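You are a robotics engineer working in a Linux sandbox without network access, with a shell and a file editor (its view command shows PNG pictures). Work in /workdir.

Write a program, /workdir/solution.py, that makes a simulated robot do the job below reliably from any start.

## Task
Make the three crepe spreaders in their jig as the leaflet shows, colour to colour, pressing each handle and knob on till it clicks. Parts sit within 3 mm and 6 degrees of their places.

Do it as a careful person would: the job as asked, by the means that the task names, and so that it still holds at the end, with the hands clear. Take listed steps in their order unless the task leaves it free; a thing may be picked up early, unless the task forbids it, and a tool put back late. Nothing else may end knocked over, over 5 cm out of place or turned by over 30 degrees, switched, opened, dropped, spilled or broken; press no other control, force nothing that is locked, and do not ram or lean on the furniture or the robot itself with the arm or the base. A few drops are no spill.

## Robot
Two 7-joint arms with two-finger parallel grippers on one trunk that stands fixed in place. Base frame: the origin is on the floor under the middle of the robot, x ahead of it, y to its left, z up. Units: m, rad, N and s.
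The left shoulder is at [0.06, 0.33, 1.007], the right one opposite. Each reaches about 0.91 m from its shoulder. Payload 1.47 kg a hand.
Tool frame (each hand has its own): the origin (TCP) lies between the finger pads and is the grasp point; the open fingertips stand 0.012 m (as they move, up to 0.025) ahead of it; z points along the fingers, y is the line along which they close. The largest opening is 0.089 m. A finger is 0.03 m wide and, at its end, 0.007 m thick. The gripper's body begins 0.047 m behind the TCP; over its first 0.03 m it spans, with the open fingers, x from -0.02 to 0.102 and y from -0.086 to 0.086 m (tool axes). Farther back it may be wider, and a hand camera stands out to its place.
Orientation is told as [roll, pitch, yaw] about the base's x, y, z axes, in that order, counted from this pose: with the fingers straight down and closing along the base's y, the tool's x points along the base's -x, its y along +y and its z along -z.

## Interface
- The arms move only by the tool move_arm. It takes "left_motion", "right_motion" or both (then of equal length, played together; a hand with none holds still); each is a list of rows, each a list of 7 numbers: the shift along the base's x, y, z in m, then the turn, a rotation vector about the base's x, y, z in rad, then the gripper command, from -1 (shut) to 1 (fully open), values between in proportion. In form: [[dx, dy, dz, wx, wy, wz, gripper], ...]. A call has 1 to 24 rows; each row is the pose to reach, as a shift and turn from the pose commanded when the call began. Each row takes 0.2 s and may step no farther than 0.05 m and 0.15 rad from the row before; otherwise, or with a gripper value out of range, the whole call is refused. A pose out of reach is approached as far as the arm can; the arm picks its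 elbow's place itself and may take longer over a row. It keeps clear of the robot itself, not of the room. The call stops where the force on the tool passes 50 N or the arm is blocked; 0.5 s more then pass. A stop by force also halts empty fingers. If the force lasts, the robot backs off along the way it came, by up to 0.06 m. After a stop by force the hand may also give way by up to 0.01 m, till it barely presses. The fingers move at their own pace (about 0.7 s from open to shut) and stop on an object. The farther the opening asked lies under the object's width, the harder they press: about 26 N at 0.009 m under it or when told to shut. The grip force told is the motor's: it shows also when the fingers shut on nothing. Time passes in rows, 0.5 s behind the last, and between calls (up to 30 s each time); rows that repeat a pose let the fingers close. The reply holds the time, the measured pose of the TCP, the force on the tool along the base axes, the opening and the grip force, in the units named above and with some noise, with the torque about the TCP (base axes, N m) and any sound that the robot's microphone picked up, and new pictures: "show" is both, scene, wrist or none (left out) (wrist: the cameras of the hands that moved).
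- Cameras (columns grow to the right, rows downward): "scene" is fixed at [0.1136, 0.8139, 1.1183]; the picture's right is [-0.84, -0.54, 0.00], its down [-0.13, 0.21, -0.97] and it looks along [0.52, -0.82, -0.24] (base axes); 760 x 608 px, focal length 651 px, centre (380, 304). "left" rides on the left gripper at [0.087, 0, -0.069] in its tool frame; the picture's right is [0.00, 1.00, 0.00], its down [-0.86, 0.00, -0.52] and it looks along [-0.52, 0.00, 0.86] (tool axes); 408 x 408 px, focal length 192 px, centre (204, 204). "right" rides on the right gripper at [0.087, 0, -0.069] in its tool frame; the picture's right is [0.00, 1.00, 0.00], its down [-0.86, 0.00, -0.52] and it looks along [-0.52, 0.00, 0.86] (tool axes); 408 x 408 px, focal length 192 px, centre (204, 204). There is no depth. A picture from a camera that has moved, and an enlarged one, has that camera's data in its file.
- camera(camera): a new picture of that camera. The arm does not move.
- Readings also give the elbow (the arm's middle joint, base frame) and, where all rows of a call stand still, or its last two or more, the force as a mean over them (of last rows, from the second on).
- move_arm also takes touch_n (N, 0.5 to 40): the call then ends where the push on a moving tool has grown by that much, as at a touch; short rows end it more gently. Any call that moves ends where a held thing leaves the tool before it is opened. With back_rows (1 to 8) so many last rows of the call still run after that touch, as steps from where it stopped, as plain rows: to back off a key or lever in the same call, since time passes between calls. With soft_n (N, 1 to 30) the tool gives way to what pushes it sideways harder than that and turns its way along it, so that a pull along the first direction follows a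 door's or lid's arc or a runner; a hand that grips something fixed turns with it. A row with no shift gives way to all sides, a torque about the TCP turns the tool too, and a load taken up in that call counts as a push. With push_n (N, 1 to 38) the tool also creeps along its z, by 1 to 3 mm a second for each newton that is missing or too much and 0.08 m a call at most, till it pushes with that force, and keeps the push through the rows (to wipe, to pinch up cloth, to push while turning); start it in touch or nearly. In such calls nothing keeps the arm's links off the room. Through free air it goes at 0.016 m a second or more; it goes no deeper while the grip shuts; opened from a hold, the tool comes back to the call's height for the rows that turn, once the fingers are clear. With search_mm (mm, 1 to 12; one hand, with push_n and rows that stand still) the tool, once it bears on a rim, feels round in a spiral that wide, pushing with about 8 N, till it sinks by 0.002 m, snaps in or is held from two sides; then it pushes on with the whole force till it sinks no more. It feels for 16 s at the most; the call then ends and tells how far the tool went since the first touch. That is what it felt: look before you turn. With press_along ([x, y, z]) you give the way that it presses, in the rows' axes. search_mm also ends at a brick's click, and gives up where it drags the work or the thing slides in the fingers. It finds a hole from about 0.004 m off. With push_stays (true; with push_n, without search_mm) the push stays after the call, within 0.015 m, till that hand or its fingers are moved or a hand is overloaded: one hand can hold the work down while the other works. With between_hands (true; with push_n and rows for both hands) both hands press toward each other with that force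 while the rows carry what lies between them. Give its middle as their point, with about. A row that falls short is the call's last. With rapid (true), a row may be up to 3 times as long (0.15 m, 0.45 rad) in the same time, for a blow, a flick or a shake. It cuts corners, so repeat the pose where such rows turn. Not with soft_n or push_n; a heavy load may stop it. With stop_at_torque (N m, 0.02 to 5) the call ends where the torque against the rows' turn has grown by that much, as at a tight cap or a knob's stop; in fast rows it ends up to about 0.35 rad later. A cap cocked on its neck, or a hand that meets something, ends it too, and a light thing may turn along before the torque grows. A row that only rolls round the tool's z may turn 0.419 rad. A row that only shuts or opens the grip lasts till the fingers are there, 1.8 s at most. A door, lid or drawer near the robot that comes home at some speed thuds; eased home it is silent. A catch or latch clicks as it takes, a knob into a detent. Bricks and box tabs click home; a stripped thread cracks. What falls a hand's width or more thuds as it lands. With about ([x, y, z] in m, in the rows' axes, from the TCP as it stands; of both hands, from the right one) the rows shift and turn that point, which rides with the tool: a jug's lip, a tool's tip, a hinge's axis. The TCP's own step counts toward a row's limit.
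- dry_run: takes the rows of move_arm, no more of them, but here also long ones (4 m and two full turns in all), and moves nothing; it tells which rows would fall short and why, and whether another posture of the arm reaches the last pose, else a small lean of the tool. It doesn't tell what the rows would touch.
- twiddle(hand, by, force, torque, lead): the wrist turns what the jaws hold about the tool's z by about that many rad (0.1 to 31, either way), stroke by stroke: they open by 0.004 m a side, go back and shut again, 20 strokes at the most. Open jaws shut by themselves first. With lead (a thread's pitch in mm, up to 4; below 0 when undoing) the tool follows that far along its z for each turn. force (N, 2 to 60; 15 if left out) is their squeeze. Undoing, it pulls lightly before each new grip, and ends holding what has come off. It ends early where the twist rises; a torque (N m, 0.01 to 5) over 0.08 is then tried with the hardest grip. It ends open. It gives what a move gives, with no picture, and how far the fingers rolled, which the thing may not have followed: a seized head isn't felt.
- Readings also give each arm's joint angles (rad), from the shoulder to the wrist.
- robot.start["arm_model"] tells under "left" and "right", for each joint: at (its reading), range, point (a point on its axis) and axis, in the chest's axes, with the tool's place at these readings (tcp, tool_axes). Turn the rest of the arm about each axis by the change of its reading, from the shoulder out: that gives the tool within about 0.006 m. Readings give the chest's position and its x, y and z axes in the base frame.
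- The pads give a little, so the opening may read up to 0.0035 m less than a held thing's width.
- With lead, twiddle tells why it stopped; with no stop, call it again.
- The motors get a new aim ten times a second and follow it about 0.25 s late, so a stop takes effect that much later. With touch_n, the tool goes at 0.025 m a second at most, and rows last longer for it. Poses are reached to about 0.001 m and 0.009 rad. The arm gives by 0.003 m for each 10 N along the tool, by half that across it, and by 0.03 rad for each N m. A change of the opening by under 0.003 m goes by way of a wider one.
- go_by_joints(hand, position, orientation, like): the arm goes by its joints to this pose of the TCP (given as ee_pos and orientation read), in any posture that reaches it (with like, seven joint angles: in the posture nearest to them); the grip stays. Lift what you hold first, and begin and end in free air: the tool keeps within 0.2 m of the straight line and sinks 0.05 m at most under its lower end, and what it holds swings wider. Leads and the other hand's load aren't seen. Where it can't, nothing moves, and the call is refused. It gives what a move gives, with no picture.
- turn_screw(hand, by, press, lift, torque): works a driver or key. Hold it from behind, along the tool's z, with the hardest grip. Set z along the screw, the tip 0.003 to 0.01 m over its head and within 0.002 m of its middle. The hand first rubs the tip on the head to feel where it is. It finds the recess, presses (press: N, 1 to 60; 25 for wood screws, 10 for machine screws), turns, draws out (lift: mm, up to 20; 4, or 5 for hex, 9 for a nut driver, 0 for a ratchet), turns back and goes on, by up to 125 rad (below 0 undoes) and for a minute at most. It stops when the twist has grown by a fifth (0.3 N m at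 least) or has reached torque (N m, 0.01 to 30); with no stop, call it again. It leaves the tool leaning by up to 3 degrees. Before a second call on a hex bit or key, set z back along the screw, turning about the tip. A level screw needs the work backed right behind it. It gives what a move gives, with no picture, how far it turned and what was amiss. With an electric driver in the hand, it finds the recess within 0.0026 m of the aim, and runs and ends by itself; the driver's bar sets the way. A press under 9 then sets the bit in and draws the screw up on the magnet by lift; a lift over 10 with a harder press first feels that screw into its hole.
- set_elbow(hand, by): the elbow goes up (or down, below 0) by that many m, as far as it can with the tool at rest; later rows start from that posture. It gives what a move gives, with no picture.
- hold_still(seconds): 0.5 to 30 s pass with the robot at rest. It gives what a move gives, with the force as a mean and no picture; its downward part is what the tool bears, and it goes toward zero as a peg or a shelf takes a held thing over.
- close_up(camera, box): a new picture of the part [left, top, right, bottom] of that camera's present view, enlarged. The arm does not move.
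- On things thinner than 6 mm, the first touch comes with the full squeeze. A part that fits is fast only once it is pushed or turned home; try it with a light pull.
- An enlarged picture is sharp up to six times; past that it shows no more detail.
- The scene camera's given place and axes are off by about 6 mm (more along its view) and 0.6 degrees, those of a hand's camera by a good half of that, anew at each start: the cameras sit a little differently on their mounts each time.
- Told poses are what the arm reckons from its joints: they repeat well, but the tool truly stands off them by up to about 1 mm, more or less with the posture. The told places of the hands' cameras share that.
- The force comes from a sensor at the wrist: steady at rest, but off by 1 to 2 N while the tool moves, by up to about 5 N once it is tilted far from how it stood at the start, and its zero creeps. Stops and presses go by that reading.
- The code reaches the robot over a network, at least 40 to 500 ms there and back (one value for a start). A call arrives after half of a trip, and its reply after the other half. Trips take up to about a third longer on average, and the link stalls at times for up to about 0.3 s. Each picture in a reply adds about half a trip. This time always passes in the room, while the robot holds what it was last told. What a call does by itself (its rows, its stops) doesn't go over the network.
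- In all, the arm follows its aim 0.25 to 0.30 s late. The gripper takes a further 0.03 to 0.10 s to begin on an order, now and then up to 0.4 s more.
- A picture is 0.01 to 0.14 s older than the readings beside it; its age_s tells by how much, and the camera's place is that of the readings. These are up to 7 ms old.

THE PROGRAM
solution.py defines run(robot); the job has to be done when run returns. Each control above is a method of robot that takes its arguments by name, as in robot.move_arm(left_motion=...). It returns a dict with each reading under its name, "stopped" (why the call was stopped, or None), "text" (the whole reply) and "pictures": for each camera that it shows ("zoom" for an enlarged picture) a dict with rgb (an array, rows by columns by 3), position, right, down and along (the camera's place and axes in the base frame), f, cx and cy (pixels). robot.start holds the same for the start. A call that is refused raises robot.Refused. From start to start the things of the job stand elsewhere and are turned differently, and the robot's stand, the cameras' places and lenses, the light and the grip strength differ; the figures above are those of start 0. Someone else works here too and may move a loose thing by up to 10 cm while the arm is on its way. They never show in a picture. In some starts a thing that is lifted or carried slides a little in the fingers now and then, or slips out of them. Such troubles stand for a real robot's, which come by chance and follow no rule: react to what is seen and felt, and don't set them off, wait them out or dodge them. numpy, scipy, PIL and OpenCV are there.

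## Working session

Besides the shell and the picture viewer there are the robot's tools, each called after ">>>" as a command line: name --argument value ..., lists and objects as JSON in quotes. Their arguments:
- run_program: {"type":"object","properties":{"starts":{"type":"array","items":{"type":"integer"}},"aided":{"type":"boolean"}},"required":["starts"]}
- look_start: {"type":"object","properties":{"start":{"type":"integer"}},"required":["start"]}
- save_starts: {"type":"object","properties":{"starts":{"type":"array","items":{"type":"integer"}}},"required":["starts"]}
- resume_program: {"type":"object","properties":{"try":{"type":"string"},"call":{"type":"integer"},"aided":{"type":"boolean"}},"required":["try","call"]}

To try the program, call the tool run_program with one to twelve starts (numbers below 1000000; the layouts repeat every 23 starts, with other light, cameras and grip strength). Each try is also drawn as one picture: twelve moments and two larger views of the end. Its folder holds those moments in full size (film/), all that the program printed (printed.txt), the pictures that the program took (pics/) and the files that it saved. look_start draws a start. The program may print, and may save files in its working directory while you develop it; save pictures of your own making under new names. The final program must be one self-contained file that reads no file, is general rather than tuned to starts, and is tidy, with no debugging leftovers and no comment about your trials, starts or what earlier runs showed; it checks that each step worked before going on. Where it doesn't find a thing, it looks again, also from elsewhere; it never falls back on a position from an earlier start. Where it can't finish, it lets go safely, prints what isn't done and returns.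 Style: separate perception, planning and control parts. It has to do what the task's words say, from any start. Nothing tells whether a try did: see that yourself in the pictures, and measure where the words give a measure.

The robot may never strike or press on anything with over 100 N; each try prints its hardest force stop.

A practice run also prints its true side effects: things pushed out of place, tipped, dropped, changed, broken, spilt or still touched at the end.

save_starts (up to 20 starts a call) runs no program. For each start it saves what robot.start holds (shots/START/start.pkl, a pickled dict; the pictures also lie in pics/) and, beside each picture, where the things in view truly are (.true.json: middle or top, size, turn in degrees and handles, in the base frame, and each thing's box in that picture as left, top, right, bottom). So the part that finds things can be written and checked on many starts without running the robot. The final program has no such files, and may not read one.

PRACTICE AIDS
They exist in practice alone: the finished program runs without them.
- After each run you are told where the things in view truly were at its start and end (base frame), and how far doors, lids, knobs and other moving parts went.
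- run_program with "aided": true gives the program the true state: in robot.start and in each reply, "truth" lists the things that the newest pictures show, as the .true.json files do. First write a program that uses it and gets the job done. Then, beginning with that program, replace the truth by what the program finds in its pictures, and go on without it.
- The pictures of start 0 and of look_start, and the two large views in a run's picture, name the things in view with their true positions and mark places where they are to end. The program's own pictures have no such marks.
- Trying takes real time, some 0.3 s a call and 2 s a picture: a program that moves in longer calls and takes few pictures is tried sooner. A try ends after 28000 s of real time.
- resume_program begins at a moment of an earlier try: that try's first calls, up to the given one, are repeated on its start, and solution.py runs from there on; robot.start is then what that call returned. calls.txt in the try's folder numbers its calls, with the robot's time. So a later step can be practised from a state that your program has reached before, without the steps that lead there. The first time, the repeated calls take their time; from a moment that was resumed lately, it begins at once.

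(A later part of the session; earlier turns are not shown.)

```bash
cd /workdir; cat src/c_percept.py
```

```text
# ======================================================================================
# Perception
# ======================================================================================

Edges = namedtuple('Edges', 'view points normals pixels found paint scale')
Fit = namedtuple('Fit', 'pose support painted count spread')

# Spreads (three shifts, three turns) that hold a fit near its first guess.
RESTING = (0.02, 0.02, 0.0005, 0.003, 0.003, 0.3)
STANDING = (0.02, 0.02, 0.0005, 0.01, 0.01, 0.3)
LOOSE = (0.02, 0.02, 0.01, 0.3, 0.3, 0.3)
SETTLED = (0.003, 0.003, 0.0005, 0.003, 0.003, 0.02)
HELD = (0.002, 0.001, 0.002, 0.008, 0.03, 0.008)

COARSE = (0.007, 0.004, 0.002, 0.001)
FINE = (0.003, 0.0015, 0.001)


def chroma(rgb):
    """How red, green and blue a colour is, whatever its brightness; then how wooden."""
    r, g, b = np.moveaxis(np.log(rgb + 8.0), -1, 0)
    red = r - g - 0.7 * np.maximum(g - b, 0) - np.maximum(b - g, 0)
    wood = ramp(r - b, 0.08, 0.25) * ramp(r - g, -0.08, 0.0) * (1 - ramp(red, 0.25, 0.45))
    return np.stack([red, g - np.maximum(r, b), b - np.maximum(r, g), wood], -1).astype(np.float32)


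FAINT = np.array([0.10, 0.05, -0.12])
VIVID = np.array([0.45, 0.32, 0.20])


def sample(image, pixels):
    """Values of an image at pixel positions, given as an array of n x m x 2."""
    pixels = np.clip(pixels, -5, 5000).astype(np.float32)
    return np.concatenate([cv2.remap(image, pixels[k:k + 30000], None, cv2.INTER_LINEAR,
                                     borderMode=cv2.BORDER_REPLICATE) for k in range(0, len(pixels), 30000)])


class Lens:
    """How a hand's camera truly sits on its mount: a shift and a turn in the camera's axes."""

    def __init__(self):
        self.error = np.zeros(6)


class View:
    """A picture from a hand's camera, with the pose and opening of that hand."""

    def __init__(self, picture, lens, tool, opening):
        self.rgb = np.asarray(picture['rgb'], np.float32)
        self.size = np.array(self.rgb.shape[1::-1])
        axes = np.column_stack([picture['right'], picture['down'], picture['along']])
        self.told = pose(picture['position'], turn(turn_vector(axes)))
        self.focal = picture['f']
        self.centre = np.array([picture['cx'], picture['cy']]) - 0.5
        self.lens, self.tool = lens, tool
        self.gripper = placed(tool, gripper_boxes(opening))
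        self.soft = cv2.GaussianBlur(self.rgb, (0, 0), 0.7)
        self.chroma = chroma(self.soft)

    @property
    def pose(self):
        return self.told @ pose(self.lens.error[:3], turn(self.lens.error[3:]))

    def project(self, points):
        """Pixels and depths of points."""
        local = carry(inverse(self.pose), points)
        depth = np.maximum(local[..., 2], 0.005)
        return local[..., :2] / depth[..., None] * self.focal + self.centre, depth

    def rays(self, pixels):
        flat = (np.asarray(pixels, float) - self.centre) / self.focal
        return unit(np.concatenate([flat, np.ones_like(flat[..., :1])], -1)) @ self.pose[:3, :3].T

    def within(self, pixels, border=2):
        return ((pixels >= border) & (pixels <= self.size - 1 - border)).all(-1)

    def sees(self, points, boxes):
        pixels, depth = self.project(points)
        return self.within(pixels) & (depth > 0.02) & ~Boxes(self.gripper + boxes).hide(self.pose[:3, 3], points)

    def patches(self, paint):
        """Middles of the patches of one colour: vivid ones, and faint spots on wood."""
        level = self.chroma[..., paint]
        wooden = cv2.blur(self.chroma[..., WOOD], (9, 9)) > 0.35
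        spots = (level > FAINT[paint]) & (level - cv2.blur(level, (11, 11)) > 0.12) & wooden
        found = []
        for mask, least in ((level > VIVID[paint], 6), (spots, 3)):
            _, _, stats, middles = cv2.connectedComponentsWithStats(mask.astype(np.uint8))
            for k in 1 + np.argsort(-stats[1:, 4])[:25]:
                if stats[k, 4] >= least and all(np.hypot(*(middles[k] - other)) > 2 for other in found):
                    found.append(middles[k])
        return np.array(found).reshape(-1, 2)


# ---- Fitting a shape's outline to the pictures ---------------------------------------

def outline(shape, at, view):
    """Points of the shape's rim and rings in a view: outward picture normals, paint, and which are rim."""
    hulls = []
    for corners, paint in shape.pieces:
        pixels, depth = view.project(carry(at, corners))
        order = cv2.convexHull(pixels.astype(np.float32), returnPoints=False)[:, 0]
        a, b = order, np.roll(order, -1)
        side = pixels[b] - pixels[a]
        normal = unit(side[:, ::-1] * (1, -1))
        normal *= np.sign(np.sum(normal * (pixels[a] - pixels[a].mean(0))))
        ends = np.cumsum(np.linalg.norm(side, axis=1)) + 1e-9
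        count = int(np.clip(ends[-1] / 3, 18, 160))
        marks = (np.arange(count) + 0.5) * ends[-1] / count
        k = np.searchsorted(ends, marks)
        share = 1 - (ends[k] - marks) / (np.linalg.norm(side[k], axis=1) + 1e-9)
        share = share * depth[a[k]] / (share * depth[a[k]] + (1 - share) * depth[b[k]])
        points = corners[a[k]] + share[:, None] * (corners[b[k]] - corners[a[k]])
        hulls.append((points, normal[k], np.full(count, paint), normal, np.sum(normal * pixels[a], 1)))
    points, normals, paints = (np.concatenate([hull[k] for hull in hulls]) for k in range(3))
    beyond = view.project(carry(at, points))[0] + 1.5 * normals
    free = ~np.any([(beyond @ normal.T < limit).all(1) for *_, normal, limit in hulls], 0)
    if shape.band:
        paints[(points[:, 2] > shape.band[0]) & (points[:, 2] < shape.band[1])] = shape.band[2]
    groups = [(points[free], normals[free], paints[free], free[free])]
    eye = carry(inverse(at), view.pose[:3, 3])
    for ring in shape.rings:
        here, along, inside = (view.project(carry(at, ring.points + 1e-4 * way))[0]
                               for way in (0, ring.tangent, ring.inward))
        normal = unit((along - here)[:, ::-1] * (1, -1))
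        normal *= -np.sign(np.sum(normal * (inside - here), 1))[:, None]
        shown = np.sum(unit(eye - ring.points) * ring.facing, 1) > 0.25
        groups.append((ring.points[shown], normal[shown], np.full(shown.sum(), ring.paint), ~shown[shown]))
    return tuple(np.concatenate(column) for column in zip(*groups))


def trace(shape, at, view, reach, blockers):
    """Look across the expected outline, as far as reach, for the edges in the picture."""
    points, normals, paint, on_rim = outline(shape, at, view)
    pixels, depth = view.project(carry(at, points))
    shown = view.within(pixels, 4) & (depth > 0.02) & ~blockers.hide(view.pose[:3, 3], carry(at, points))
    if not shown.any():
        return None
    points, normals, paint, pixels = points[shown], normals[shown], paint[shown], pixels[shown]
    scale = view.focal / depth[shown]
    span = np.clip(reach * scale, 1.5, 40)
    steps = np.arange(-np.ceil(span.max()) - 3, np.ceil(span.max()) + 3.1, 0.5)
    line = pixels[:, None] + steps[None, :, None] * normals[:, None]
    aside = (normals[:, ::-1] * (0.8, -0.8))[:, None]
    colours = sum(sample(view.rgb, line + k * aside) for k in (-1, 0, 1)) / 3
    slope = np.zeros(colours.shape[:2])
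    slope[:, 1:-1] = np.linalg.norm(colours[:, 2:] - colours[:, :-2], axis=-1)
    inner, outer, offsets = colours[:, :-8], colours[:, 8:], steps[4:-4]
    rows, column = np.arange(len(points)), np.minimum(paint, WOOD)
    level_in, level_out = chroma(inner)[rows, :, column], chroma(outer)[rows, :, column]
    light_in, light_out = inner.sum(-1) + 30, outer.sum(-1) + 30
    contrast = np.abs(inner - outer).sum(-1) / (light_in + light_out)
    faint = FAINT[np.minimum(paint, BLUE)][:, None]
    gate = np.select(
        [paint[:, None] == WOOD, paint[:, None] == DARK],
        [level_in * ramp(contrast, 0.025, 0.07), ramp(light_out / light_in, 1.1, 1.4)],
        ramp(level_in - level_out, 0.08, 0.25) * ramp(level_in, faint - 0.1, faint + 0.1))
    glare = ramp(inner.min(-1), 130, 180) * ramp(light_in / light_out, 1.1, 1.3)
    gate = np.maximum(gate, glare * on_rim[shown, None])
    near = np.exp(-0.7 * (offsets / span[:, None]) ** 2) * (np.abs(offsets) <= span[:, None])
    peak = (slope[:, 4:-4] >= slope[:, 3:-5]) & (slope[:, 4:-4] >= slope[:, 5:-3])
    merit = np.sqrt(slope[:, 4:-4]) * gate * near * peak * (gate > 0.4)
    best = merit.argmax(1)
    window = best[:, None] + np.arange(2, 7)
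    weights = slope[rows[:, None], window] ** 3 + 1e-9
    offset = (steps[window] * weights).sum(1) / weights.sum(1)
    return Edges(view, points, normals, pixels + offset[:, None] * normals, merit[rows, best] > 0.8, paint, scale)


def misfit(edges, at):
    """How many pixels each outline point lies outside the edge that was found for it."""
    return np.sum((edges.view.project(carry(at, edges.points))[0] - edges.pixels) * edges.normals, 1)


def fit(shape, guess, views, spread, boxes=(), reaches=COARSE, axes=np.eye(3), pivot=(0, 0, 0)):
    """The pose near a guess at which the shape's outline lies best on the pictures' edges.

    spread tells how far the pivot may shift along, and the shape turn about, the given axes.
    """
    blockers = [Boxes(view.gripper + list(boxes)) for view in views]
    basis = np.kron(np.eye(2), axes)
    stiffness = basis @ np.diag(1 / np.square(spread)) @ basis.T
    at = guess.copy()
    for reach in reaches:
        traced = [trace(shape, at, view, reach, hidden) for view, hidden in zip(views, blockers)]
        traced = [edges for edges in traced if edges]
        if not traced:
            return Fit(guess, 0.0, 0.0, 0, np.array(spread))
        for _ in range(3):
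            centre = carry(at, pivot)
            strayed = np.r_[centre - carry(guess, pivot), turn_vector(at[:3, :3] @ guess[:3, :3].T)]
            hessian, pull = stiffness.copy(), stiffness @ strayed
            for edges in traced:
                camera, points = edges.view.pose, carry(at, edges.points)
                local = carry(inverse(camera), points)
                slant = -np.sum(edges.normals * local[:, :2], 1) / local[:, 2]
                push = np.column_stack([edges.normals, slant]) @ camera[:3, :3].T * edges.scale[:, None]
                jacobian = np.hstack([push, np.cross(points - centre, push)])
                error = misfit(edges, at)
                noise = 0.8 + 0.0003 * edges.scale
                weight = edges.found / noise ** 2 / (1 + (error / (0.3 + 0.25 * reach * edges.scale)) ** 2)
                hessian += jacobian.T @ (jacobian * weight[:, None])
                pull += jacobian.T @ (weight * error)
            step = -np.linalg.solve(hessian, pull)
            at = pose(centre + step[:3], turn(step[3:])) @ pose(-centre) @ at
    good = np.concatenate([e.found & (np.abs(misfit(e, at)) < 0.6 + 0.0005 * e.scale) for e in traced])
    painted = np.concatenate([e.paint < WOOD for e in traced])
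    doubt = np.sqrt(np.diag(basis.T @ np.linalg.inv(hessian) @ basis))
    return Fit(at, good.mean(), good[painted].sum() / (painted.sum() + 2), int(good.sum()), doubt)


def calibrate(lens, views, jig, boxes):
    """Find how a camera sits on its mount from several views of the jig; gives the jig's pose."""
    at = jig.pose
    for reach in (0.008, 0.004, 0.002, 0.001):
        traced = [trace(jig.shape, at, view, reach, Boxes(view.gripper + boxes)) for view in views]
        traced = [edges for edges in traced if edges]

        def errors(values, start=at):
            lens.error = values[:6]
            moved = start @ pose((*values[6:8], 0), turn(Z * values[8]))
            prior = values / np.repeat((0.004, 0.008, 0.05), 3)
            return np.concatenate([(misfit(e, moved) / e.scale)[e.found] / 0.001 for e in traced] + [prior])

        values = least_squares(errors, np.r_[lens.error, 0, 0, 0], loss='soft_l1', f_scale=0.3, x_scale=0.001).x
        lens.error = values[:6]
        at = at @ pose((*values[6:8], 0), turn(Z * values[8]))
    return at


# ---- Finding things ------------------------------------------------------------------

def likeness(shape, poses, view):
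    """A quick score, 0 to 1, for each of many poses: do the probes fall on the right paint?"""
    probes, paint = shape.probes, shape.probes[:, 4].astype(int)
    points = np.einsum('nij,kj->nki', poses[:, :3, :3], probes[:, :3]) + poses[:, None, :3, 3]
    pixels, depth = view.project(points)
    level = sample(view.chroma, pixels)[:, np.arange(len(paint)), paint]
    column = np.minimum(paint, BLUE)
    score = np.where(paint == WOOD, level, ramp(level, FAINT[column] - 0.1, VIVID[column]))
    rod = probes[:, 3] > 0
    if rod.any():
        along = unit(pixels[:, rod][:, -1] - pixels[:, rod][:, 0])
        across = (along[:, ::-1] * (1, -1))[:, None]
        radius = (probes[rod, 3] * view.focal / depth[:, rod])[..., None]
        contrast = 0
        for side in (-1, 1):
            inner, outer = (sample(view.soft, pixels[:, rod] + side * across * reach)
                            for reach in (0.55 * radius, 1.3 * radius + 1))
            contrast += ramp(np.abs(inner - outer).sum(-1) / (inner + outer + 20).sum(-1), 0.02, 0.15)
        score[:, rod] *= 0.3 + 0.35 * contrast
    return np.where(view.within(pixels), score, 0.2).mean(1)


def distinct(poses, scores, points, apart, count):
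    """The best poses that put the given points at clearly different places."""
    places = np.einsum('nij,kj->nki', poses[:, :3, :3], points) + poses[:, None, :3, 3]
    scores, chosen = scores.copy(), []
    while len(chosen) < count and scores.max() > 0.3:
        k = scores.argmax()
        chosen.append(poses[k])
        scores[np.linalg.norm(places - places[k], axis=-1).max(1) < apart] = 0
    return chosen


def guesses(shape, view, attitudes, boxes, count):
    """Likely poses that put one of the shape's anchors on a patch of its colour.

    attitudes are poses with the rotations and heights to try.
    """
    eye, blockers, poses = view.pose[:3, 3], Boxes(view.gripper + boxes), []
    rays = {paint: view.rays(view.patches(paint)) for paint in {paint for _, paint in shape.anchors}}
    for anchor, paint in shape.anchors:
        offset = attitudes[:, :3, :3] @ anchor
        drop = attitudes[:, 2, 3] + offset[:, 2] - eye[2]
        for ray in rays[paint]:
            if ray[2] > -0.2 or drop.max() > -0.02:
                continue
            spots = eye + ray * (drop / ray[2])[:, None]
            if not blockers.hide(eye, spots[[drop.argmax()]] - 0.008 * ray)[0]:
                moved = attitudes.copy()
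                moved[:, :3, 3] = spots - offset
                poses.append(moved)
    if not poses:
        return []
    poses = np.concatenate(poses)
    return distinct(poses, likeness(shape, poses, view), shape.probes[:, :3], 0.012, count)


def convincing(found):
    return found is not None and found.support > 0.55 and found.painted > 0.55 and found.count >= 12


def merit(found):
    return (found.support + found.painted) * found.count / (found.count + 10)


def search(thing, views, attitudes, spread, boxes, count=4):
    """The best fit of a thing anywhere in the views, or None."""
    fits = [fit(thing.shape, guess, [view], spread, boxes, pivot=thing.middle)
            for view in views for guess in guesses(thing.shape, view, attitudes, boxes, count)]
    fits = sorted(filter(convincing, fits), key=merit, reverse=True)[:4]
    if len(views) > 1:
        fits = [fit(thing.shape, found.pose, views, spread, boxes, pivot=thing.middle) for found in fits]
    return max(filter(convincing, fits), key=merit, default=None)


def headings(count, attitude):
    return np.array([pose(rotation=turn(Z * 2 * np.pi * k / count)) @ attitude for k in range(count)])


def find_upright(thing, views, world):
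    """Find a thing the right way up, on the table or in the stand."""
    height, count, spread = {
        'jig': (0, 120, RESTING), 'bar': (BAR_HEIGHT, 180, RESTING),
        'handle': (STAND_TOP, 1, STANDING), 'knob': (0, 1, RESTING)}[thing.kind]
    return search(thing, views, headings(count, pose(Z * (TABLE + height))), spread, world.boxes(without=[thing]))


def fallen_attitudes(part):
    """Rotations and heights in which a dropped part may lie: on the table, the board or other parts."""
    if part.kind == 'handle':
        leans = [turn(Y * (np.pi / 2 - rise)) for rise in (-0.3, -0.15, 0, 0.15, 0.3, 0.5, 0.8, 1.1, 1.35, 1.57)]
    elif part.kind == 'bar':
        leans = [turn(Y * rise) @ turn(X * roll) for rise in (-0.16, 0, 0.16) for roll in (0, -1.57, 1.57)]
    else:
        leans = [np.eye(3), turn(Y * np.pi / 2)]
    attitudes = []
    for lean, height in product(leans, (0, BOARD, 0.028)):
        lowest = (part.shape.balls[:, :3] @ lean[2] - part.shape.balls[:, 3]).min()
        attitudes.append(headings(8 if part.kind == 'knob' else 90, pose(Z * (TABLE + height - lowest), lean)))
    return np.concatenate(attitudes)


def find_anyhow(part, views, world):
    """Find a part however it lies."""
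    return search(part, views, fallen_attitudes(part), LOOSE, world.boxes(without=[part]), count=6)


def find_held(part, views, guess, boxes):
    """A part between the fingers: where it is expected, or slid and pivoted between the pads."""
    tool, half = views[0].tool, part.shape.boxes[0][1]
    pad = carry(tool, 0.012 * Z)

    def fit_from(start):
        return fit(part.shape, start, views, HELD, boxes, axes=tool[:3, :3], pivot=carry(inverse(start), pad))

    along = guess[:3, half.argmax()]
    across = np.cross(along, tool[:3, 1])
    poses = np.array([pose(pad, turn(tool[:3, 1] * angle)) @ shifted(guess, along * slide + across * aside - pad)
                      for angle, slide, aside in product(np.arange(-1.2, 1.21, 0.06),
                                                         np.arange(-1, 1.01, 0.05) * half.max(), (-0.008, 0, 0.008))])
    others = distinct(poses, likeness(part.shape, poses, views[0]), part.shape.probes[:, :3], 0.008, 3)
    unmoved = fit_from(guess)
    moved = max(map(fit_from, others), key=merit, default=unmoved)
    best = moved if merit(moved) > merit(unmoved) + 0.12 else unmoved
    return best if convincing(best) else None


def find_again(thing, views, world, spread):
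    """A thing close to where it is thought to be, or None. A fitted part needn't show its colour."""
    found = fit(thing.shape, thing.pose, views, spread, world.boxes(without=[thing]), pivot=thing.middle)
    return found if convincing(found) or (thing.fitted and found.support > 0.7 and found.count >= 12) else None


def stand_under(handles):
    """The pose of the stand in which these handles make a row."""
    feet = sorted((handle.pose[:2, 3] for handle in handles), key=lambda foot: foot[1])
    return pose((*np.mean(feet, 0), TABLE), turn(Z * heading_of(feet[-1] - feet[0])))


def find_leaflet(views):
    """The leaflet's pose from its pale edges against the table, or None."""
    up, half = turn(Y * LEAFLET_LEAN) @ Z, LEAFLET_WIDTH / 2
    inner = [Y * y + 0.008 * up for y in np.linspace(0.01 - half, half - 0.01, 14)]
    outer = [Y * y - 0.01 * X for y in np.linspace(0.01 - half, half - 0.01, 14)]
    for side, height in product((-1, 1), (0.01, 0.03, 0.05, 0.07)):
        inner.append(Y * side * (half - 0.008) + height * up)
        outer.append(Y * side * (half + 0.01) + height * up)

    def score(x, y, yaw):
        places = np.stack(np.meshgrid(x, y, [TABLE]), -1).reshape(-1, 1, 3)
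        total, seen = 0, 3
        for view in views:
            a, b = (view.project(places + np.array(points) @ turn(Z * yaw).T)[0] for points in (inner, outer))
            paper, table = np.log(sample(view.soft, a) + 8), np.log(sample(view.soft, b) + 8)
            pale = 1 - ramp(np.ptp(paper, axis=-1), 0.3, 0.45)
            shown = view.within(a) & view.within(b)
            total = total + (shown * pale * np.clip(paper[..., 0] - table[..., 0], -0.1, 0.4) / 0.4).sum(1)
            seen = seen + shown.sum(1)
        k = np.argmax(total / seen)
        return (total / seen)[k], *places[k, 0, :2], yaw

    _, x, y, yaw = max(score(np.arange(0.68, 1.0, 0.008), np.arange(-0.5, 0.65, 0.015), yaw)
                       for yaw in np.arange(-0.45, 0.46, 0.045))
    near = np.arange(-0.016, 0.017, 0.002)
    best, x, y, yaw = max(score(x + near, y + near, yaw + more) for more in np.arange(-0.04, 0.041, 0.01))
    return pose((x, y, TABLE), turn(Z * yaw)) if best > 0.5 else None
```

```bash
cd /workdir; cat src/d_plan.py
```

```text
# ======================================================================================
# Planning
# ======================================================================================

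Style = namedtuple('Style', 'grip opening cost')
Approach = namedtuple('Approach', 'entry joints path')
Pick = namedtuple('Pick', 'arm grip opening approach')
Place = namedtuple('Place', 'goal spin watch')

EASY_POSTURE = np.array([0, 0.7, 0, 2.0, 0, 0.0, 0])
OVERHEAD = 1.06
WATCH_DISTANCE = 0.065
LIFT = 0.04
# How deep a part goes into its seat, and from how far above and before it the seat is looked at.
ENTRY = {'bar': CRADLE_TOP - BOARD, 'handle': TENON, 'knob': PEG}
SEAT_WATCH = {'bar': (0.042, 0.0), 'handle': (0.04, 0.025), 'knob': (0.028, 0.04)}


def attitude(heading, tilt):
    """A tool's rotation: the fingers lean from straight down toward a heading, the camera on top."""
    return turn(Z * heading) @ turn(-Y * tilt) @ np.diag([1.0, -1.0, -1.0])


def home_of(world, outward):
    """Where a hand waits: high up, to its own side, and clear of the wall."""
    y = max(0.42 * outward, world.bench()[0][1] + 0.17)
    return pose((0.47, y, 1.08), attitude(0.2 * outward, 0.4))


def balls_at(frames, balls):
    """Balls that ride on each of many frames."""
    centres = np.einsum('nij,kj->nki', frames[:, :3, :3], balls[:, :3]) + frames[:, None, :3, 3]
    return np.concatenate([centres, np.broadcast_to(balls[:, 3:], centres.shape[:2] + (1,))], -1)


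def unlikeness(tools, other):
    """How much each tool pose differs from another; a radian counts as much as 0.15 m."""
    return (np.linalg.norm(turn_vector(tools[:, :3, :3] @ other[:3, :3].T), axis=1)
            + np.linalg.norm(tools[:, :3, 3] - other[:3, 3], axis=1) / 0.15)


def straight(start, goal, step=0.025, long_way=False):
    """Poses along a line, after the start; the turn is split into one about the vertical and a lean."""
    quaternion = Rotation.from_matrix(goal[:3, :3] @ start[:3, :3].T).as_quat()
    twist = wrap(2 * np.arctan2(quaternion[2], quaternion[3]))
    lean = turn_vector(turn(-Z * twist) @ goal[:3, :3] @ start[:3, :3].T)
    if long_way:
        twist -= np.copysign(2 * np.pi, twist)
    shift = goal[:3, 3] - start[:3, 3]
    count = int(max(np.linalg.norm(shift) / step, np.hypot(twist, np.linalg.norm(lean)) / (4 * step))) + 1
    return [pose(start[:3, 3] + share * shift, turn(Z * share * twist) @ turn(share * lean) @ start[:3, :3])
            for share in np.arange(1, count + 1) / count]


def detours(start, goal):
    """Paths between two poses, the short and low ones first."""
    low, high = sorted((start[2, 3], goal[2, 3]))
    lines = [([], [])]
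    for height, front in product((low, high, high + 0.03, high + 0.08, high + 0.15, high + 0.24), (9, 0.53, 0.44)):
        sides = []
        for end in (start, goal):
            raised = shifted(end, Z * max(height - end[2, 3], 0))
            drawn = shifted(raised, X * min(front - end[0, 3], 0))
            sides.append([raised, drawn, shifted(drawn, Z * (height - drawn[2, 3]))])
        if height < 1.2 and (front > 1 or max(start[0, 3], goal[0, 3]) > front):
            lines.append((sides[0], sides[1][::-1]))

    def effort(line):
        points = np.array([corner[:3, 3] for corner in (start, *line[0], *line[1], goal)])
        return np.linalg.norm(np.diff(points, axis=0), axis=1) @ (points[1:, 2] + points[:-1, 2] - 2 * TABLE + 0.1)

    far_round = angle_between(start[:3, 1], goal[:3, 1]) > 1.6
    for long_way, (out, back) in product((False, True)[:1 + far_round], sorted(lines, key=effort)):
        corners, path = [start, *out, *back, goal], []
        for k, (a, b) in enumerate(zip(corners, corners[1:])):
            if not np.allclose(a, b, atol=1e-4):
                path += straight(a, b, long_way=long_way and k == len(out)) + [b]
        yield np.array(path or [goal])


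class Arm:
    """The joints of one arm, as the robot describes them, and the state they are in."""

    def __init__(self, start, side):
        model = start['arm_model'][side]
        chest = pose(start['chest position'], np.array(start['chest axes']).T)
        self.side, self.outward = side, 1 if side == 'left' else -1
        self.zero, self.limits = np.array(model['at']), np.array(model['range'])
        self.points = carry(chest, model['point'])
        self.axes = unit(np.array(model['axis']) @ chest[:3, :3].T)
        self.skews = np.cross(np.eye(3), self.axes[:, None])
        self.zero_tool = chest @ pose(model['tcp'], np.array(model['tool_axes']).T)
        self.tool, self.joints = self.zero_tool, self.zero
        self.home = self.home_joints = None
        self.shunned = []

    def set_home(self, world):
        self.home = home_of(world, self.outward)
        self.home_joints = self.easiest(self.home[None])[0][0]

    def forward(self, joints):
        """Tool poses, and the points and directions of the joints' axes, for many postures."""
        angles = (joints - self.zero)[..., None, None]
        turns = np.eye(3) + np.sin(angles) * self.skews + (1 - np.cos(angles)) * (self.skews @ self.skews)
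        frames = np.tile(np.eye(4), (len(joints), 7, 1, 1))
        frames[..., :3, :3] = turns
        frames[..., :3, 3] = self.points - np.einsum('nkij,kj->nki', turns, self.points)
        for k in range(1, 7):
            frames[:, k] = frames[:, k - 1] @ frames[:, k]
        points = np.einsum('nkij,kj->nki', frames[..., :3, :3], self.points) + frames[..., :3, 3]
        return frames[:, 6] @ self.zero_tool, points, np.einsum('nkij,kj->nki', frames[..., :3, :3], self.axes)

    def solve(self, tools, joints, steps, relax=0.0):
        """The postures nearest to the given ones that reach the tool poses, and which of them do.

        With relax, the spare freedom of the arm is used to bring its rolling joints toward zero.
        """
        for _ in range(steps):
            now, points, axes = self.forward(joints)
            turns = turn_vector(tools[:, :3, :3] @ now[:, :3, :3].transpose(0, 2, 1))
            error = np.hstack([tools[:, :3, 3] - now[:, :3, 3], 0.3 * turns])
            reached = np.linalg.norm(error, axis=1) < 0.001
            if reached.all() and not relax:
                break
            columns = np.concatenate([np.cross(axes, now[:, None, :3, 3] - points), 0.3 * axes], -1)
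            wish = -relax * joints * (0.3, 0, 1, 0, 0.6, 0, 0.4)
            square = columns.transpose(0, 2, 1) @ columns + 1e-4 * np.eye(6)
            rest = error - np.einsum('nk,nki->ni', wish, columns)
            step = wish + (columns @ np.linalg.solve(square, rest[..., None]))[..., 0]
            step /= np.maximum(np.abs(step).max(1, keepdims=True) / 0.3, 1)
            joints = np.clip(joints + step, *self.limits.T)
        return joints, reached

    def easiest(self, tools):
        """An easy posture for each tool pose, and which poses are in reach."""
        joints, _ = self.solve(tools, np.tile(EASY_POSTURE, (len(tools), 1)), 22, relax=0.4)
        return self.solve(tools, joints, 6)

    def slack(self, joints):
        """How far each posture is from a joint's limit or a stretched elbow."""
        to_limits = np.minimum(joints - self.limits[:, 0], self.limits[:, 1] - joints)
        return np.minimum(to_limits.min(-1), joints[..., 3] - 0.55)

    def track(self, path, joints):
        """The postures that the arm takes along a path, or None if it can't follow."""
        postures, least = [], min(0.05, self.slack(joints) - 0.02)
        for tool in path:
            (joints,), (reached,) = self.solve(tool[None], joints[None], 6)
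            if not reached or self.slack(joints) < least:
                return None
            postures.append(joints)
        return np.array(postures)

    def balls(self, joints):
        """Balls that fill the arm from the elbow to the wrist, with a margin, for many postures."""
        _, points, axes = self.forward(joints)
        elbow, wrist = points[:, 3], points[:, 4]
        bend = wrist + axes[:, 4] * np.sum((elbow - wrist) * axes[:, 4], 1, keepdims=True)
        corner = points[:, 6] + axes[:, 6] * np.sum((wrist - points[:, 6]) * axes[:, 6], 1, keepdims=True)
        balls = [(corner, 0.06), (wrist + 0.025 * axes[:, 5], 0.068), (wrist - 0.025 * axes[:, 5], 0.068),
                 *((wrist + share * (bend - wrist), 0.08) for share in (0.2, 0.4, 0.6, 0.8)),
                 (bend, 0.07), (elbow, 0.095)]
        return np.stack([np.column_stack([centre, np.full(len(joints), radius)]) for centre, radius in balls], 1)


class Room:
    """Tells how much room an arm has, with its fingers at some opening and perhaps a part in them."""

    def __init__(self, world, arm, opening, without=(), part=None, hold=None):
        self.arm = arm
        fingers, body = gripper_balls(opening)
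        self.hand = np.vstack([fingers + (0, 0, 0, 0.001), body + (0, 0, 0, 0.005)])
        if part is not None:
            self.hand = np.vstack([self.hand, balls_at(hold[None], part.shape.balls)[0]])
        idle = -arm.outward
        other_arm = box((0, home_of(world, idle)[1, 3] - 0.1 * idle, 1.06), (0.55, 0.6 * idle, 1.6))
        self.things = Boxes(world.boxes(without) + world.walls() + [other_arm])
        self.trunk = Boxes([box((-0.3, -0.4, 0), (0.13, 0.4, 1.07))])

    def gaps(self, balls, trunk=True):
        """For each set of balls, the least gap to the things and to the table."""
        centres, radii = balls[..., :3].reshape(-1, 3), balls[..., 3]
        away = np.concatenate([self.things.distance(centres[k:k + 5000]) for k in range(0, len(centres), 5000)])
        if trunk:
            away = np.minimum(away, self.trunk.distance(centres))
        return (away.reshape(radii.shape) - radii).min(1), (balls[..., 2] - radii).min(1) - TABLE

    def of_hand(self, tools):
        return np.minimum(*self.gaps(balls_at(np.asarray(tools), self.hand)))

    def of_arm(self, postures):
        balls = self.arm.balls(postures)
        return np.minimum.reduce([*self.gaps(balls[:, :3]), *self.gaps(balls[:, 3:], trunk=False)])

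    def crowding(self, tools):
        """A cost for each tool pose that grows as the hand nears things; infinite where it touches."""
        cost = np.full(len(tools), np.inf)
        balls = balls_at(tools, self.hand)
        possible = np.flatnonzero((tools[:, 2, 2] < 0.15) & ((balls[..., 2] - balls[..., 3]).min(1) > TABLE))
        if len(possible):
            gap = self.gaps(balls[possible])[0]
            cost[possible] = np.where(gap > 0, 1.5 * ramp(-gap, -0.012, 0) ** 2, np.inf)
        return cost

    def strain(self, tools, cost):
        """Adds to finite costs how awkward each tool pose is for the arm."""
        cost, possible = cost.copy(), np.flatnonzero(np.isfinite(cost))
        if len(possible):
            joints, reached = self.arm.easiest(tools[possible])
            slack, room = self.arm.slack(joints), self.of_arm(joints)
            awkward = (2 * ramp(-slack, -0.5, 0) ** 2 + ramp(-room, -0.03, 0)
                       + 0.04 * np.square(joints[:, ::2]).sum(1))
            cost[possible] += np.where(reached & (slack > 0.08) & (room > 0), awkward, np.inf)
        for tool in self.arm.shunned:
            cost += 3 * ramp(-unlikeness(tools, tool), -0.9, 0)
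        return cost

    def can_swing(self, start, end):
        """Whether the way is clear when all joints go evenly from one posture to another."""
        postures = np.linspace(start, end, 25)
        gaps = np.minimum(self.of_hand(self.arm.forward(postures)[0]) - 0.015, self.of_arm(postures))
        return gaps.min() > min(0, gaps[0] - 0.003)

    def follow(self, path, joints, need=0.0):
        """The posture at the end of a path, or None if the path is blocked or out of reach."""
        if np.any(self.of_hand(path) < need):
            return None
        postures = self.arm.track(path, joints)
        if postures is None or self.of_arm(postures).min() < min(0, self.of_arm(joints[None])[0] - 0.003):
            return None
        return postures[-1]

    def routes(self, start, joints, goal):
        """Clear paths to a goal, each with the posture at its end."""
        first, last = self.of_hand([start, goal])
        for path in detours(start, goal):
            from_start, from_goal = (np.linalg.norm(path[:, :2, 3] - end[:2, 3], axis=1) for end in (start, goal))
            need = np.minimum(np.minimum(first + 0.2 * from_start, last + 0.2 * from_goal), 0.025) - 0.004
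            end = self.follow(path, joints, need)
            if end is not None:
                yield path, end

    def ways_up(self, start, joints):
        """Clear paths to above all things, where the arm may change its posture freely."""
        for near, far in ((0.42, 0.7), (0.5, 0.6), (0.5, 0.5)):
            goal = start.copy()
            goal[0, 3], goal[2, 3] = np.clip(start[0, 3], near, far), max(start[2, 3], OVERHEAD)
            if self.arm.solve(goal[None], joints[None], 15)[1][0]:
                yield from islice(self.routes(start, joints, goal), 1)

    def approach(self, goal, joints):
        """How to come down to a goal from above so as to be there in the given posture, or None."""
        for path, entry_joints in self.ways_up(goal, joints):
            if self.can_swing(self.arm.home_joints, entry_joints):
                return Approach(path[-1], entry_joints, np.array([*path[-2::-1], goal, goal]))
        return None


# ---- Grasps --------------------------------------------------------------------------

def spins(part):
    """The turns that leave a part looking the same."""
    return headings(2 if part.kind == 'bar' else 24, np.eye(4))


def styles(part):
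    """Ways to hold a part: the tool's pose in the part's frame, the opening before, and a cost."""
    if part.kind == 'bar':
        spots = [(part.middle + X * x, 25 * abs(x)) for x in (0, -0.02, 0.02)]
        tilts, best, depths = (0, 0.2, 0.35, 0.5, 0.65, 0.8, 0.95), 0.5, (0.007, 0.0045, 0.002, -0.001)
    elif part.kind == 'handle':
        spots = [(Z * (HANDLE_LENGTH[part.colour] / 2 + z), 20 * abs(z - 0.005)) for z in (0.005, -0.012, 0.025, 0.045)]
        tilts, best, depths = (1.0, 1.15, 1.3, 1.45, 1.57), 1.25, (0.017, 0.008, 0.0045, 0.0025)
    else:
        spots = [(part.middle, 0)]
        tilts, best, depths = (0.25, 0.45, 0.65, 0.85, 1.05, 1.25, 1.45), 0.75, (0.011, 0.009, 0.006)
    found = []
    for (spot, off_centre), tilt, (rank, depth), (spare, tight) in product(
            spots, tilts, enumerate(depths), ((0.02, 0), (0.008, 1.2))):
        low_side = 0 if part.kind == 'handle' else -0.008 * min(1, 2 * np.sin(tilt))
        grip = pose(spot, attitude(0, tilt)) @ pose((-low_side, 0, depth - fingertip(part.width)))
        found.append(Style(grip, part.width + spare, off_centre + abs(tilt - best) + 0.35 * rank + tight))
    return found


def ways_out(tool):
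    """Directions in which an open hand can come to a part or leave it, the better one first."""
    back = -tool[:3, 2]
    return (Z, back) if back[2] > 0.6 else (back, Z)


def seat_watch(part, tool):
    """From where a hand that holds a part looks at its seat, given the hand's pose when the part is home."""
    above, before = SEAT_WATCH[part.kind]
    return shifted(tool, Z * above - before * unit(np.cross(Z, tool[:3, 1])))


class Planner:
    def __init__(self, world, arms):
        self.world, self.arms = world, arms

    def costs(self, arm, part, frames, choices):
        """For each style and each pose of a part: the cost of having the hand there, open and shut."""
        tools = np.array([frames @ style.grip for style in choices])
        shut = Room(self.world, arm, part.width, [part])
        cost = np.zeros(tools.shape[:2])
        for opening in {style.opening for style in choices}:
            rows = np.array([style.opening == opening for style in choices])
            crowding = Room(self.world, arm, opening, [part]).crowding(tools[rows].reshape(-1, 4, 4))
            cost[rows] = crowding.reshape(-1, len(frames))
        tools = tools.reshape(-1, 4, 4)
        lowest = (balls_at(tools, shut.hand) @ (0, 0, 1, -1)).min(1)
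        return shut.strain(tools, np.where(lowest > TABLE, cost.ravel(), np.inf)).reshape(cost.shape)

    def pick(self, part, goals):
        """The best way to take a part so that it can be brought to one of the goals, or None."""
        turns, choices = spins(part), sorted(styles(part), key=lambda style: style.cost)
        frames = (np.array(goals)[:, None] @ turns).reshape(-1, 4, 4)
        for tier in (choices[:14], choices[14:70], choices[70:]):
            options = []
            for arm in self.arms if tier else ():
                taking = self.costs(arm, part, part.pose @ turns, tier)
                usable = np.flatnonzero(np.isfinite(taking).any(1))
                if len(usable):
                    leaving = self.costs(arm, part, frames, [tier[k] for k in usable]).min(1)
                    options += [(tier[k].cost + taking[k, s] + last, arm, tier[k], turns[s])
                                for k, last in zip(usable, leaving) for s in np.argsort(taking[k])[:4]]
            options = sorted((option for option in options if np.isfinite(option[0])), key=lambda option: option[0])
            for _, arm, style, spin in options[:4] + options[4::5][:8]:
                pick = self.rehearse(arm, part, spin @ style.grip, style.opening, goals)
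                if pick:
                    return pick
        return None

    def rehearse(self, arm, part, grip, opening, goals):
        """Goes through a whole transfer in thought; gives the pick if all of it works."""
        tool = part.pose @ grip
        joints, lifted = arm.easiest(tool[None])[0][0], shifted(tool, Z * LIFT)
        beside = Room(self.world, arm, opening, [part])
        lifted_joints = beside.follow(straight(tool, lifted, 0.01), joints)
        if lifted_joints is None or not self.place(arm, part, inverse(grip), goals, lifted, lifted_joints):
            return None
        for way in ways_out(tool):
            watch = shifted(tool, way * WATCH_DISTANCE)
            watch_joints = beside.follow(straight(tool, watch, 0.01), joints)
            if watch_joints is not None:
                approach = Room(self.world, arm, opening).approach(watch, watch_joints)
                if approach:
                    return Pick(arm, grip, opening, approach)
        return None

    def place(self, arm, part, hold, goals, start, joints):
        """The best way to bring a held part to one of the goals and leave it there, or None."""
        options = list(product(goals, spins(part)))
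        tools = np.array([goal @ spin @ inverse(hold) for goal, spin in options])
        released = Room(self.world, arm, part.width + 0.008, [part])
        loaded = Room(self.world, arm, part.width, [part], part, hold)
        swing = np.linalg.norm(turn_vector(tools[:, :3, :3] @ start[:3, :3].T), axis=1)
        travel = np.linalg.norm(tools[:, :3, 3] - start[:3, 3], axis=1)
        cost = released.strain(tools, released.crowding(tools) + 0.25 * swing + travel)
        for k in np.argsort(cost)[:4]:
            if np.isfinite(cost[k]):
                watch = seat_watch(part, tools[k])
                above = shifted(tools[k], Z * (watch[2, 3] - tools[k][2, 3]))
                for _, end in islice(loaded.routes(start, joints, watch), 1):
                    if released.follow(straight(watch, above) + straight(above, tools[k], 0.01), end) is not None:
                        return Place(*options[k], watch)
        return None

    def viewpoints(self, arm, point, distance, opening, shown=()):
        """Tool poses from which an arm's camera sees a point: easy ones, and unlike the views shown."""
        sight = unit(np.array([-0.38, 0, 0.925]))
        bearing = heading_of(point - arm.points[0])
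        rotations = [attitude(bearing + aside, tilt) for aside, tilt in product(
            np.arange(-0.9, 0.91, 0.3), (0.15, 0.4, 0.65, 0.9, 1.15))]
        eyes = np.array([point - distance * rotation @ sight for rotation in rotations])
        tools = np.array([pose(eye - rotation @ CAMERA_MOUNT, rotation) for eye, rotation in zip(eyes, rotations)])
        room = Room(self.world, arm, opening)
        cost = np.where(room.of_hand(tools) > 0.025, 0.0, np.inf)
        cost += 3 * Boxes(self.world.boxes()).hide(point + 0.03 * Z, eyes)
        for view in shown:
            cost += 3 * ramp(-unlikeness(tools, view.tool), -1.8, 0) ** 2
        cost = room.strain(tools, cost)
        return [(cost[k], tools[k]) for k in np.argsort(cost)[:6] if np.isfinite(cost[k])]

    def free_spots(self, part, near):
        """Poses in which a part can rest on the table with room around it, close to a point."""
        low, high = self.world.bench()
        spots = np.array([(x, y, TABLE) for x in np.arange(low[0] + 0.14, high[0] - 0.25, 0.03)
                          for y in np.arange(low[1] + 0.22, high[1] - 0.15, 0.03)])
        room = Boxes(self.world.boxes(without=[part])).distance(spots + 0.01 * Z) - part.shape.boxes[0][1].max()
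        cost = np.linalg.norm(spots - near, axis=1) + 6 * np.maximum(0.07 - room, 0)
        rest = {'bar': pose(Z * BAR_HEIGHT), 'knob': np.eye(4),
                'handle': pose(Z * part.width / 2, turn(Y * np.pi / 2)) @ pose(-part.middle)}[part.kind]
        poses = []
        for _ in range(3):
            spot = spots[cost.argmin()]
            poses += list(pose(spot) @ headings(1 if part.kind == 'knob' else 8, rest))
            cost[np.linalg.norm(spots - spot, axis=1) < 0.08] = np.inf
        return poses

    def lookouts(self, near):
        """Points of the bench to look at for a lost thing, the likeliest first."""
        low, high = self.world.bench()
        points = [np.array([x, y, TABLE]) for x in np.linspace(low[0] + 0.16, high[0] - 0.2, 3)
                  for y in np.linspace(low[1] + 0.18, high[1] - 0.18, 4)]
        return [np.array([*near[:2], TABLE])] * 3 + sorted(points, key=lambda point: np.linalg.norm(point - near))
```

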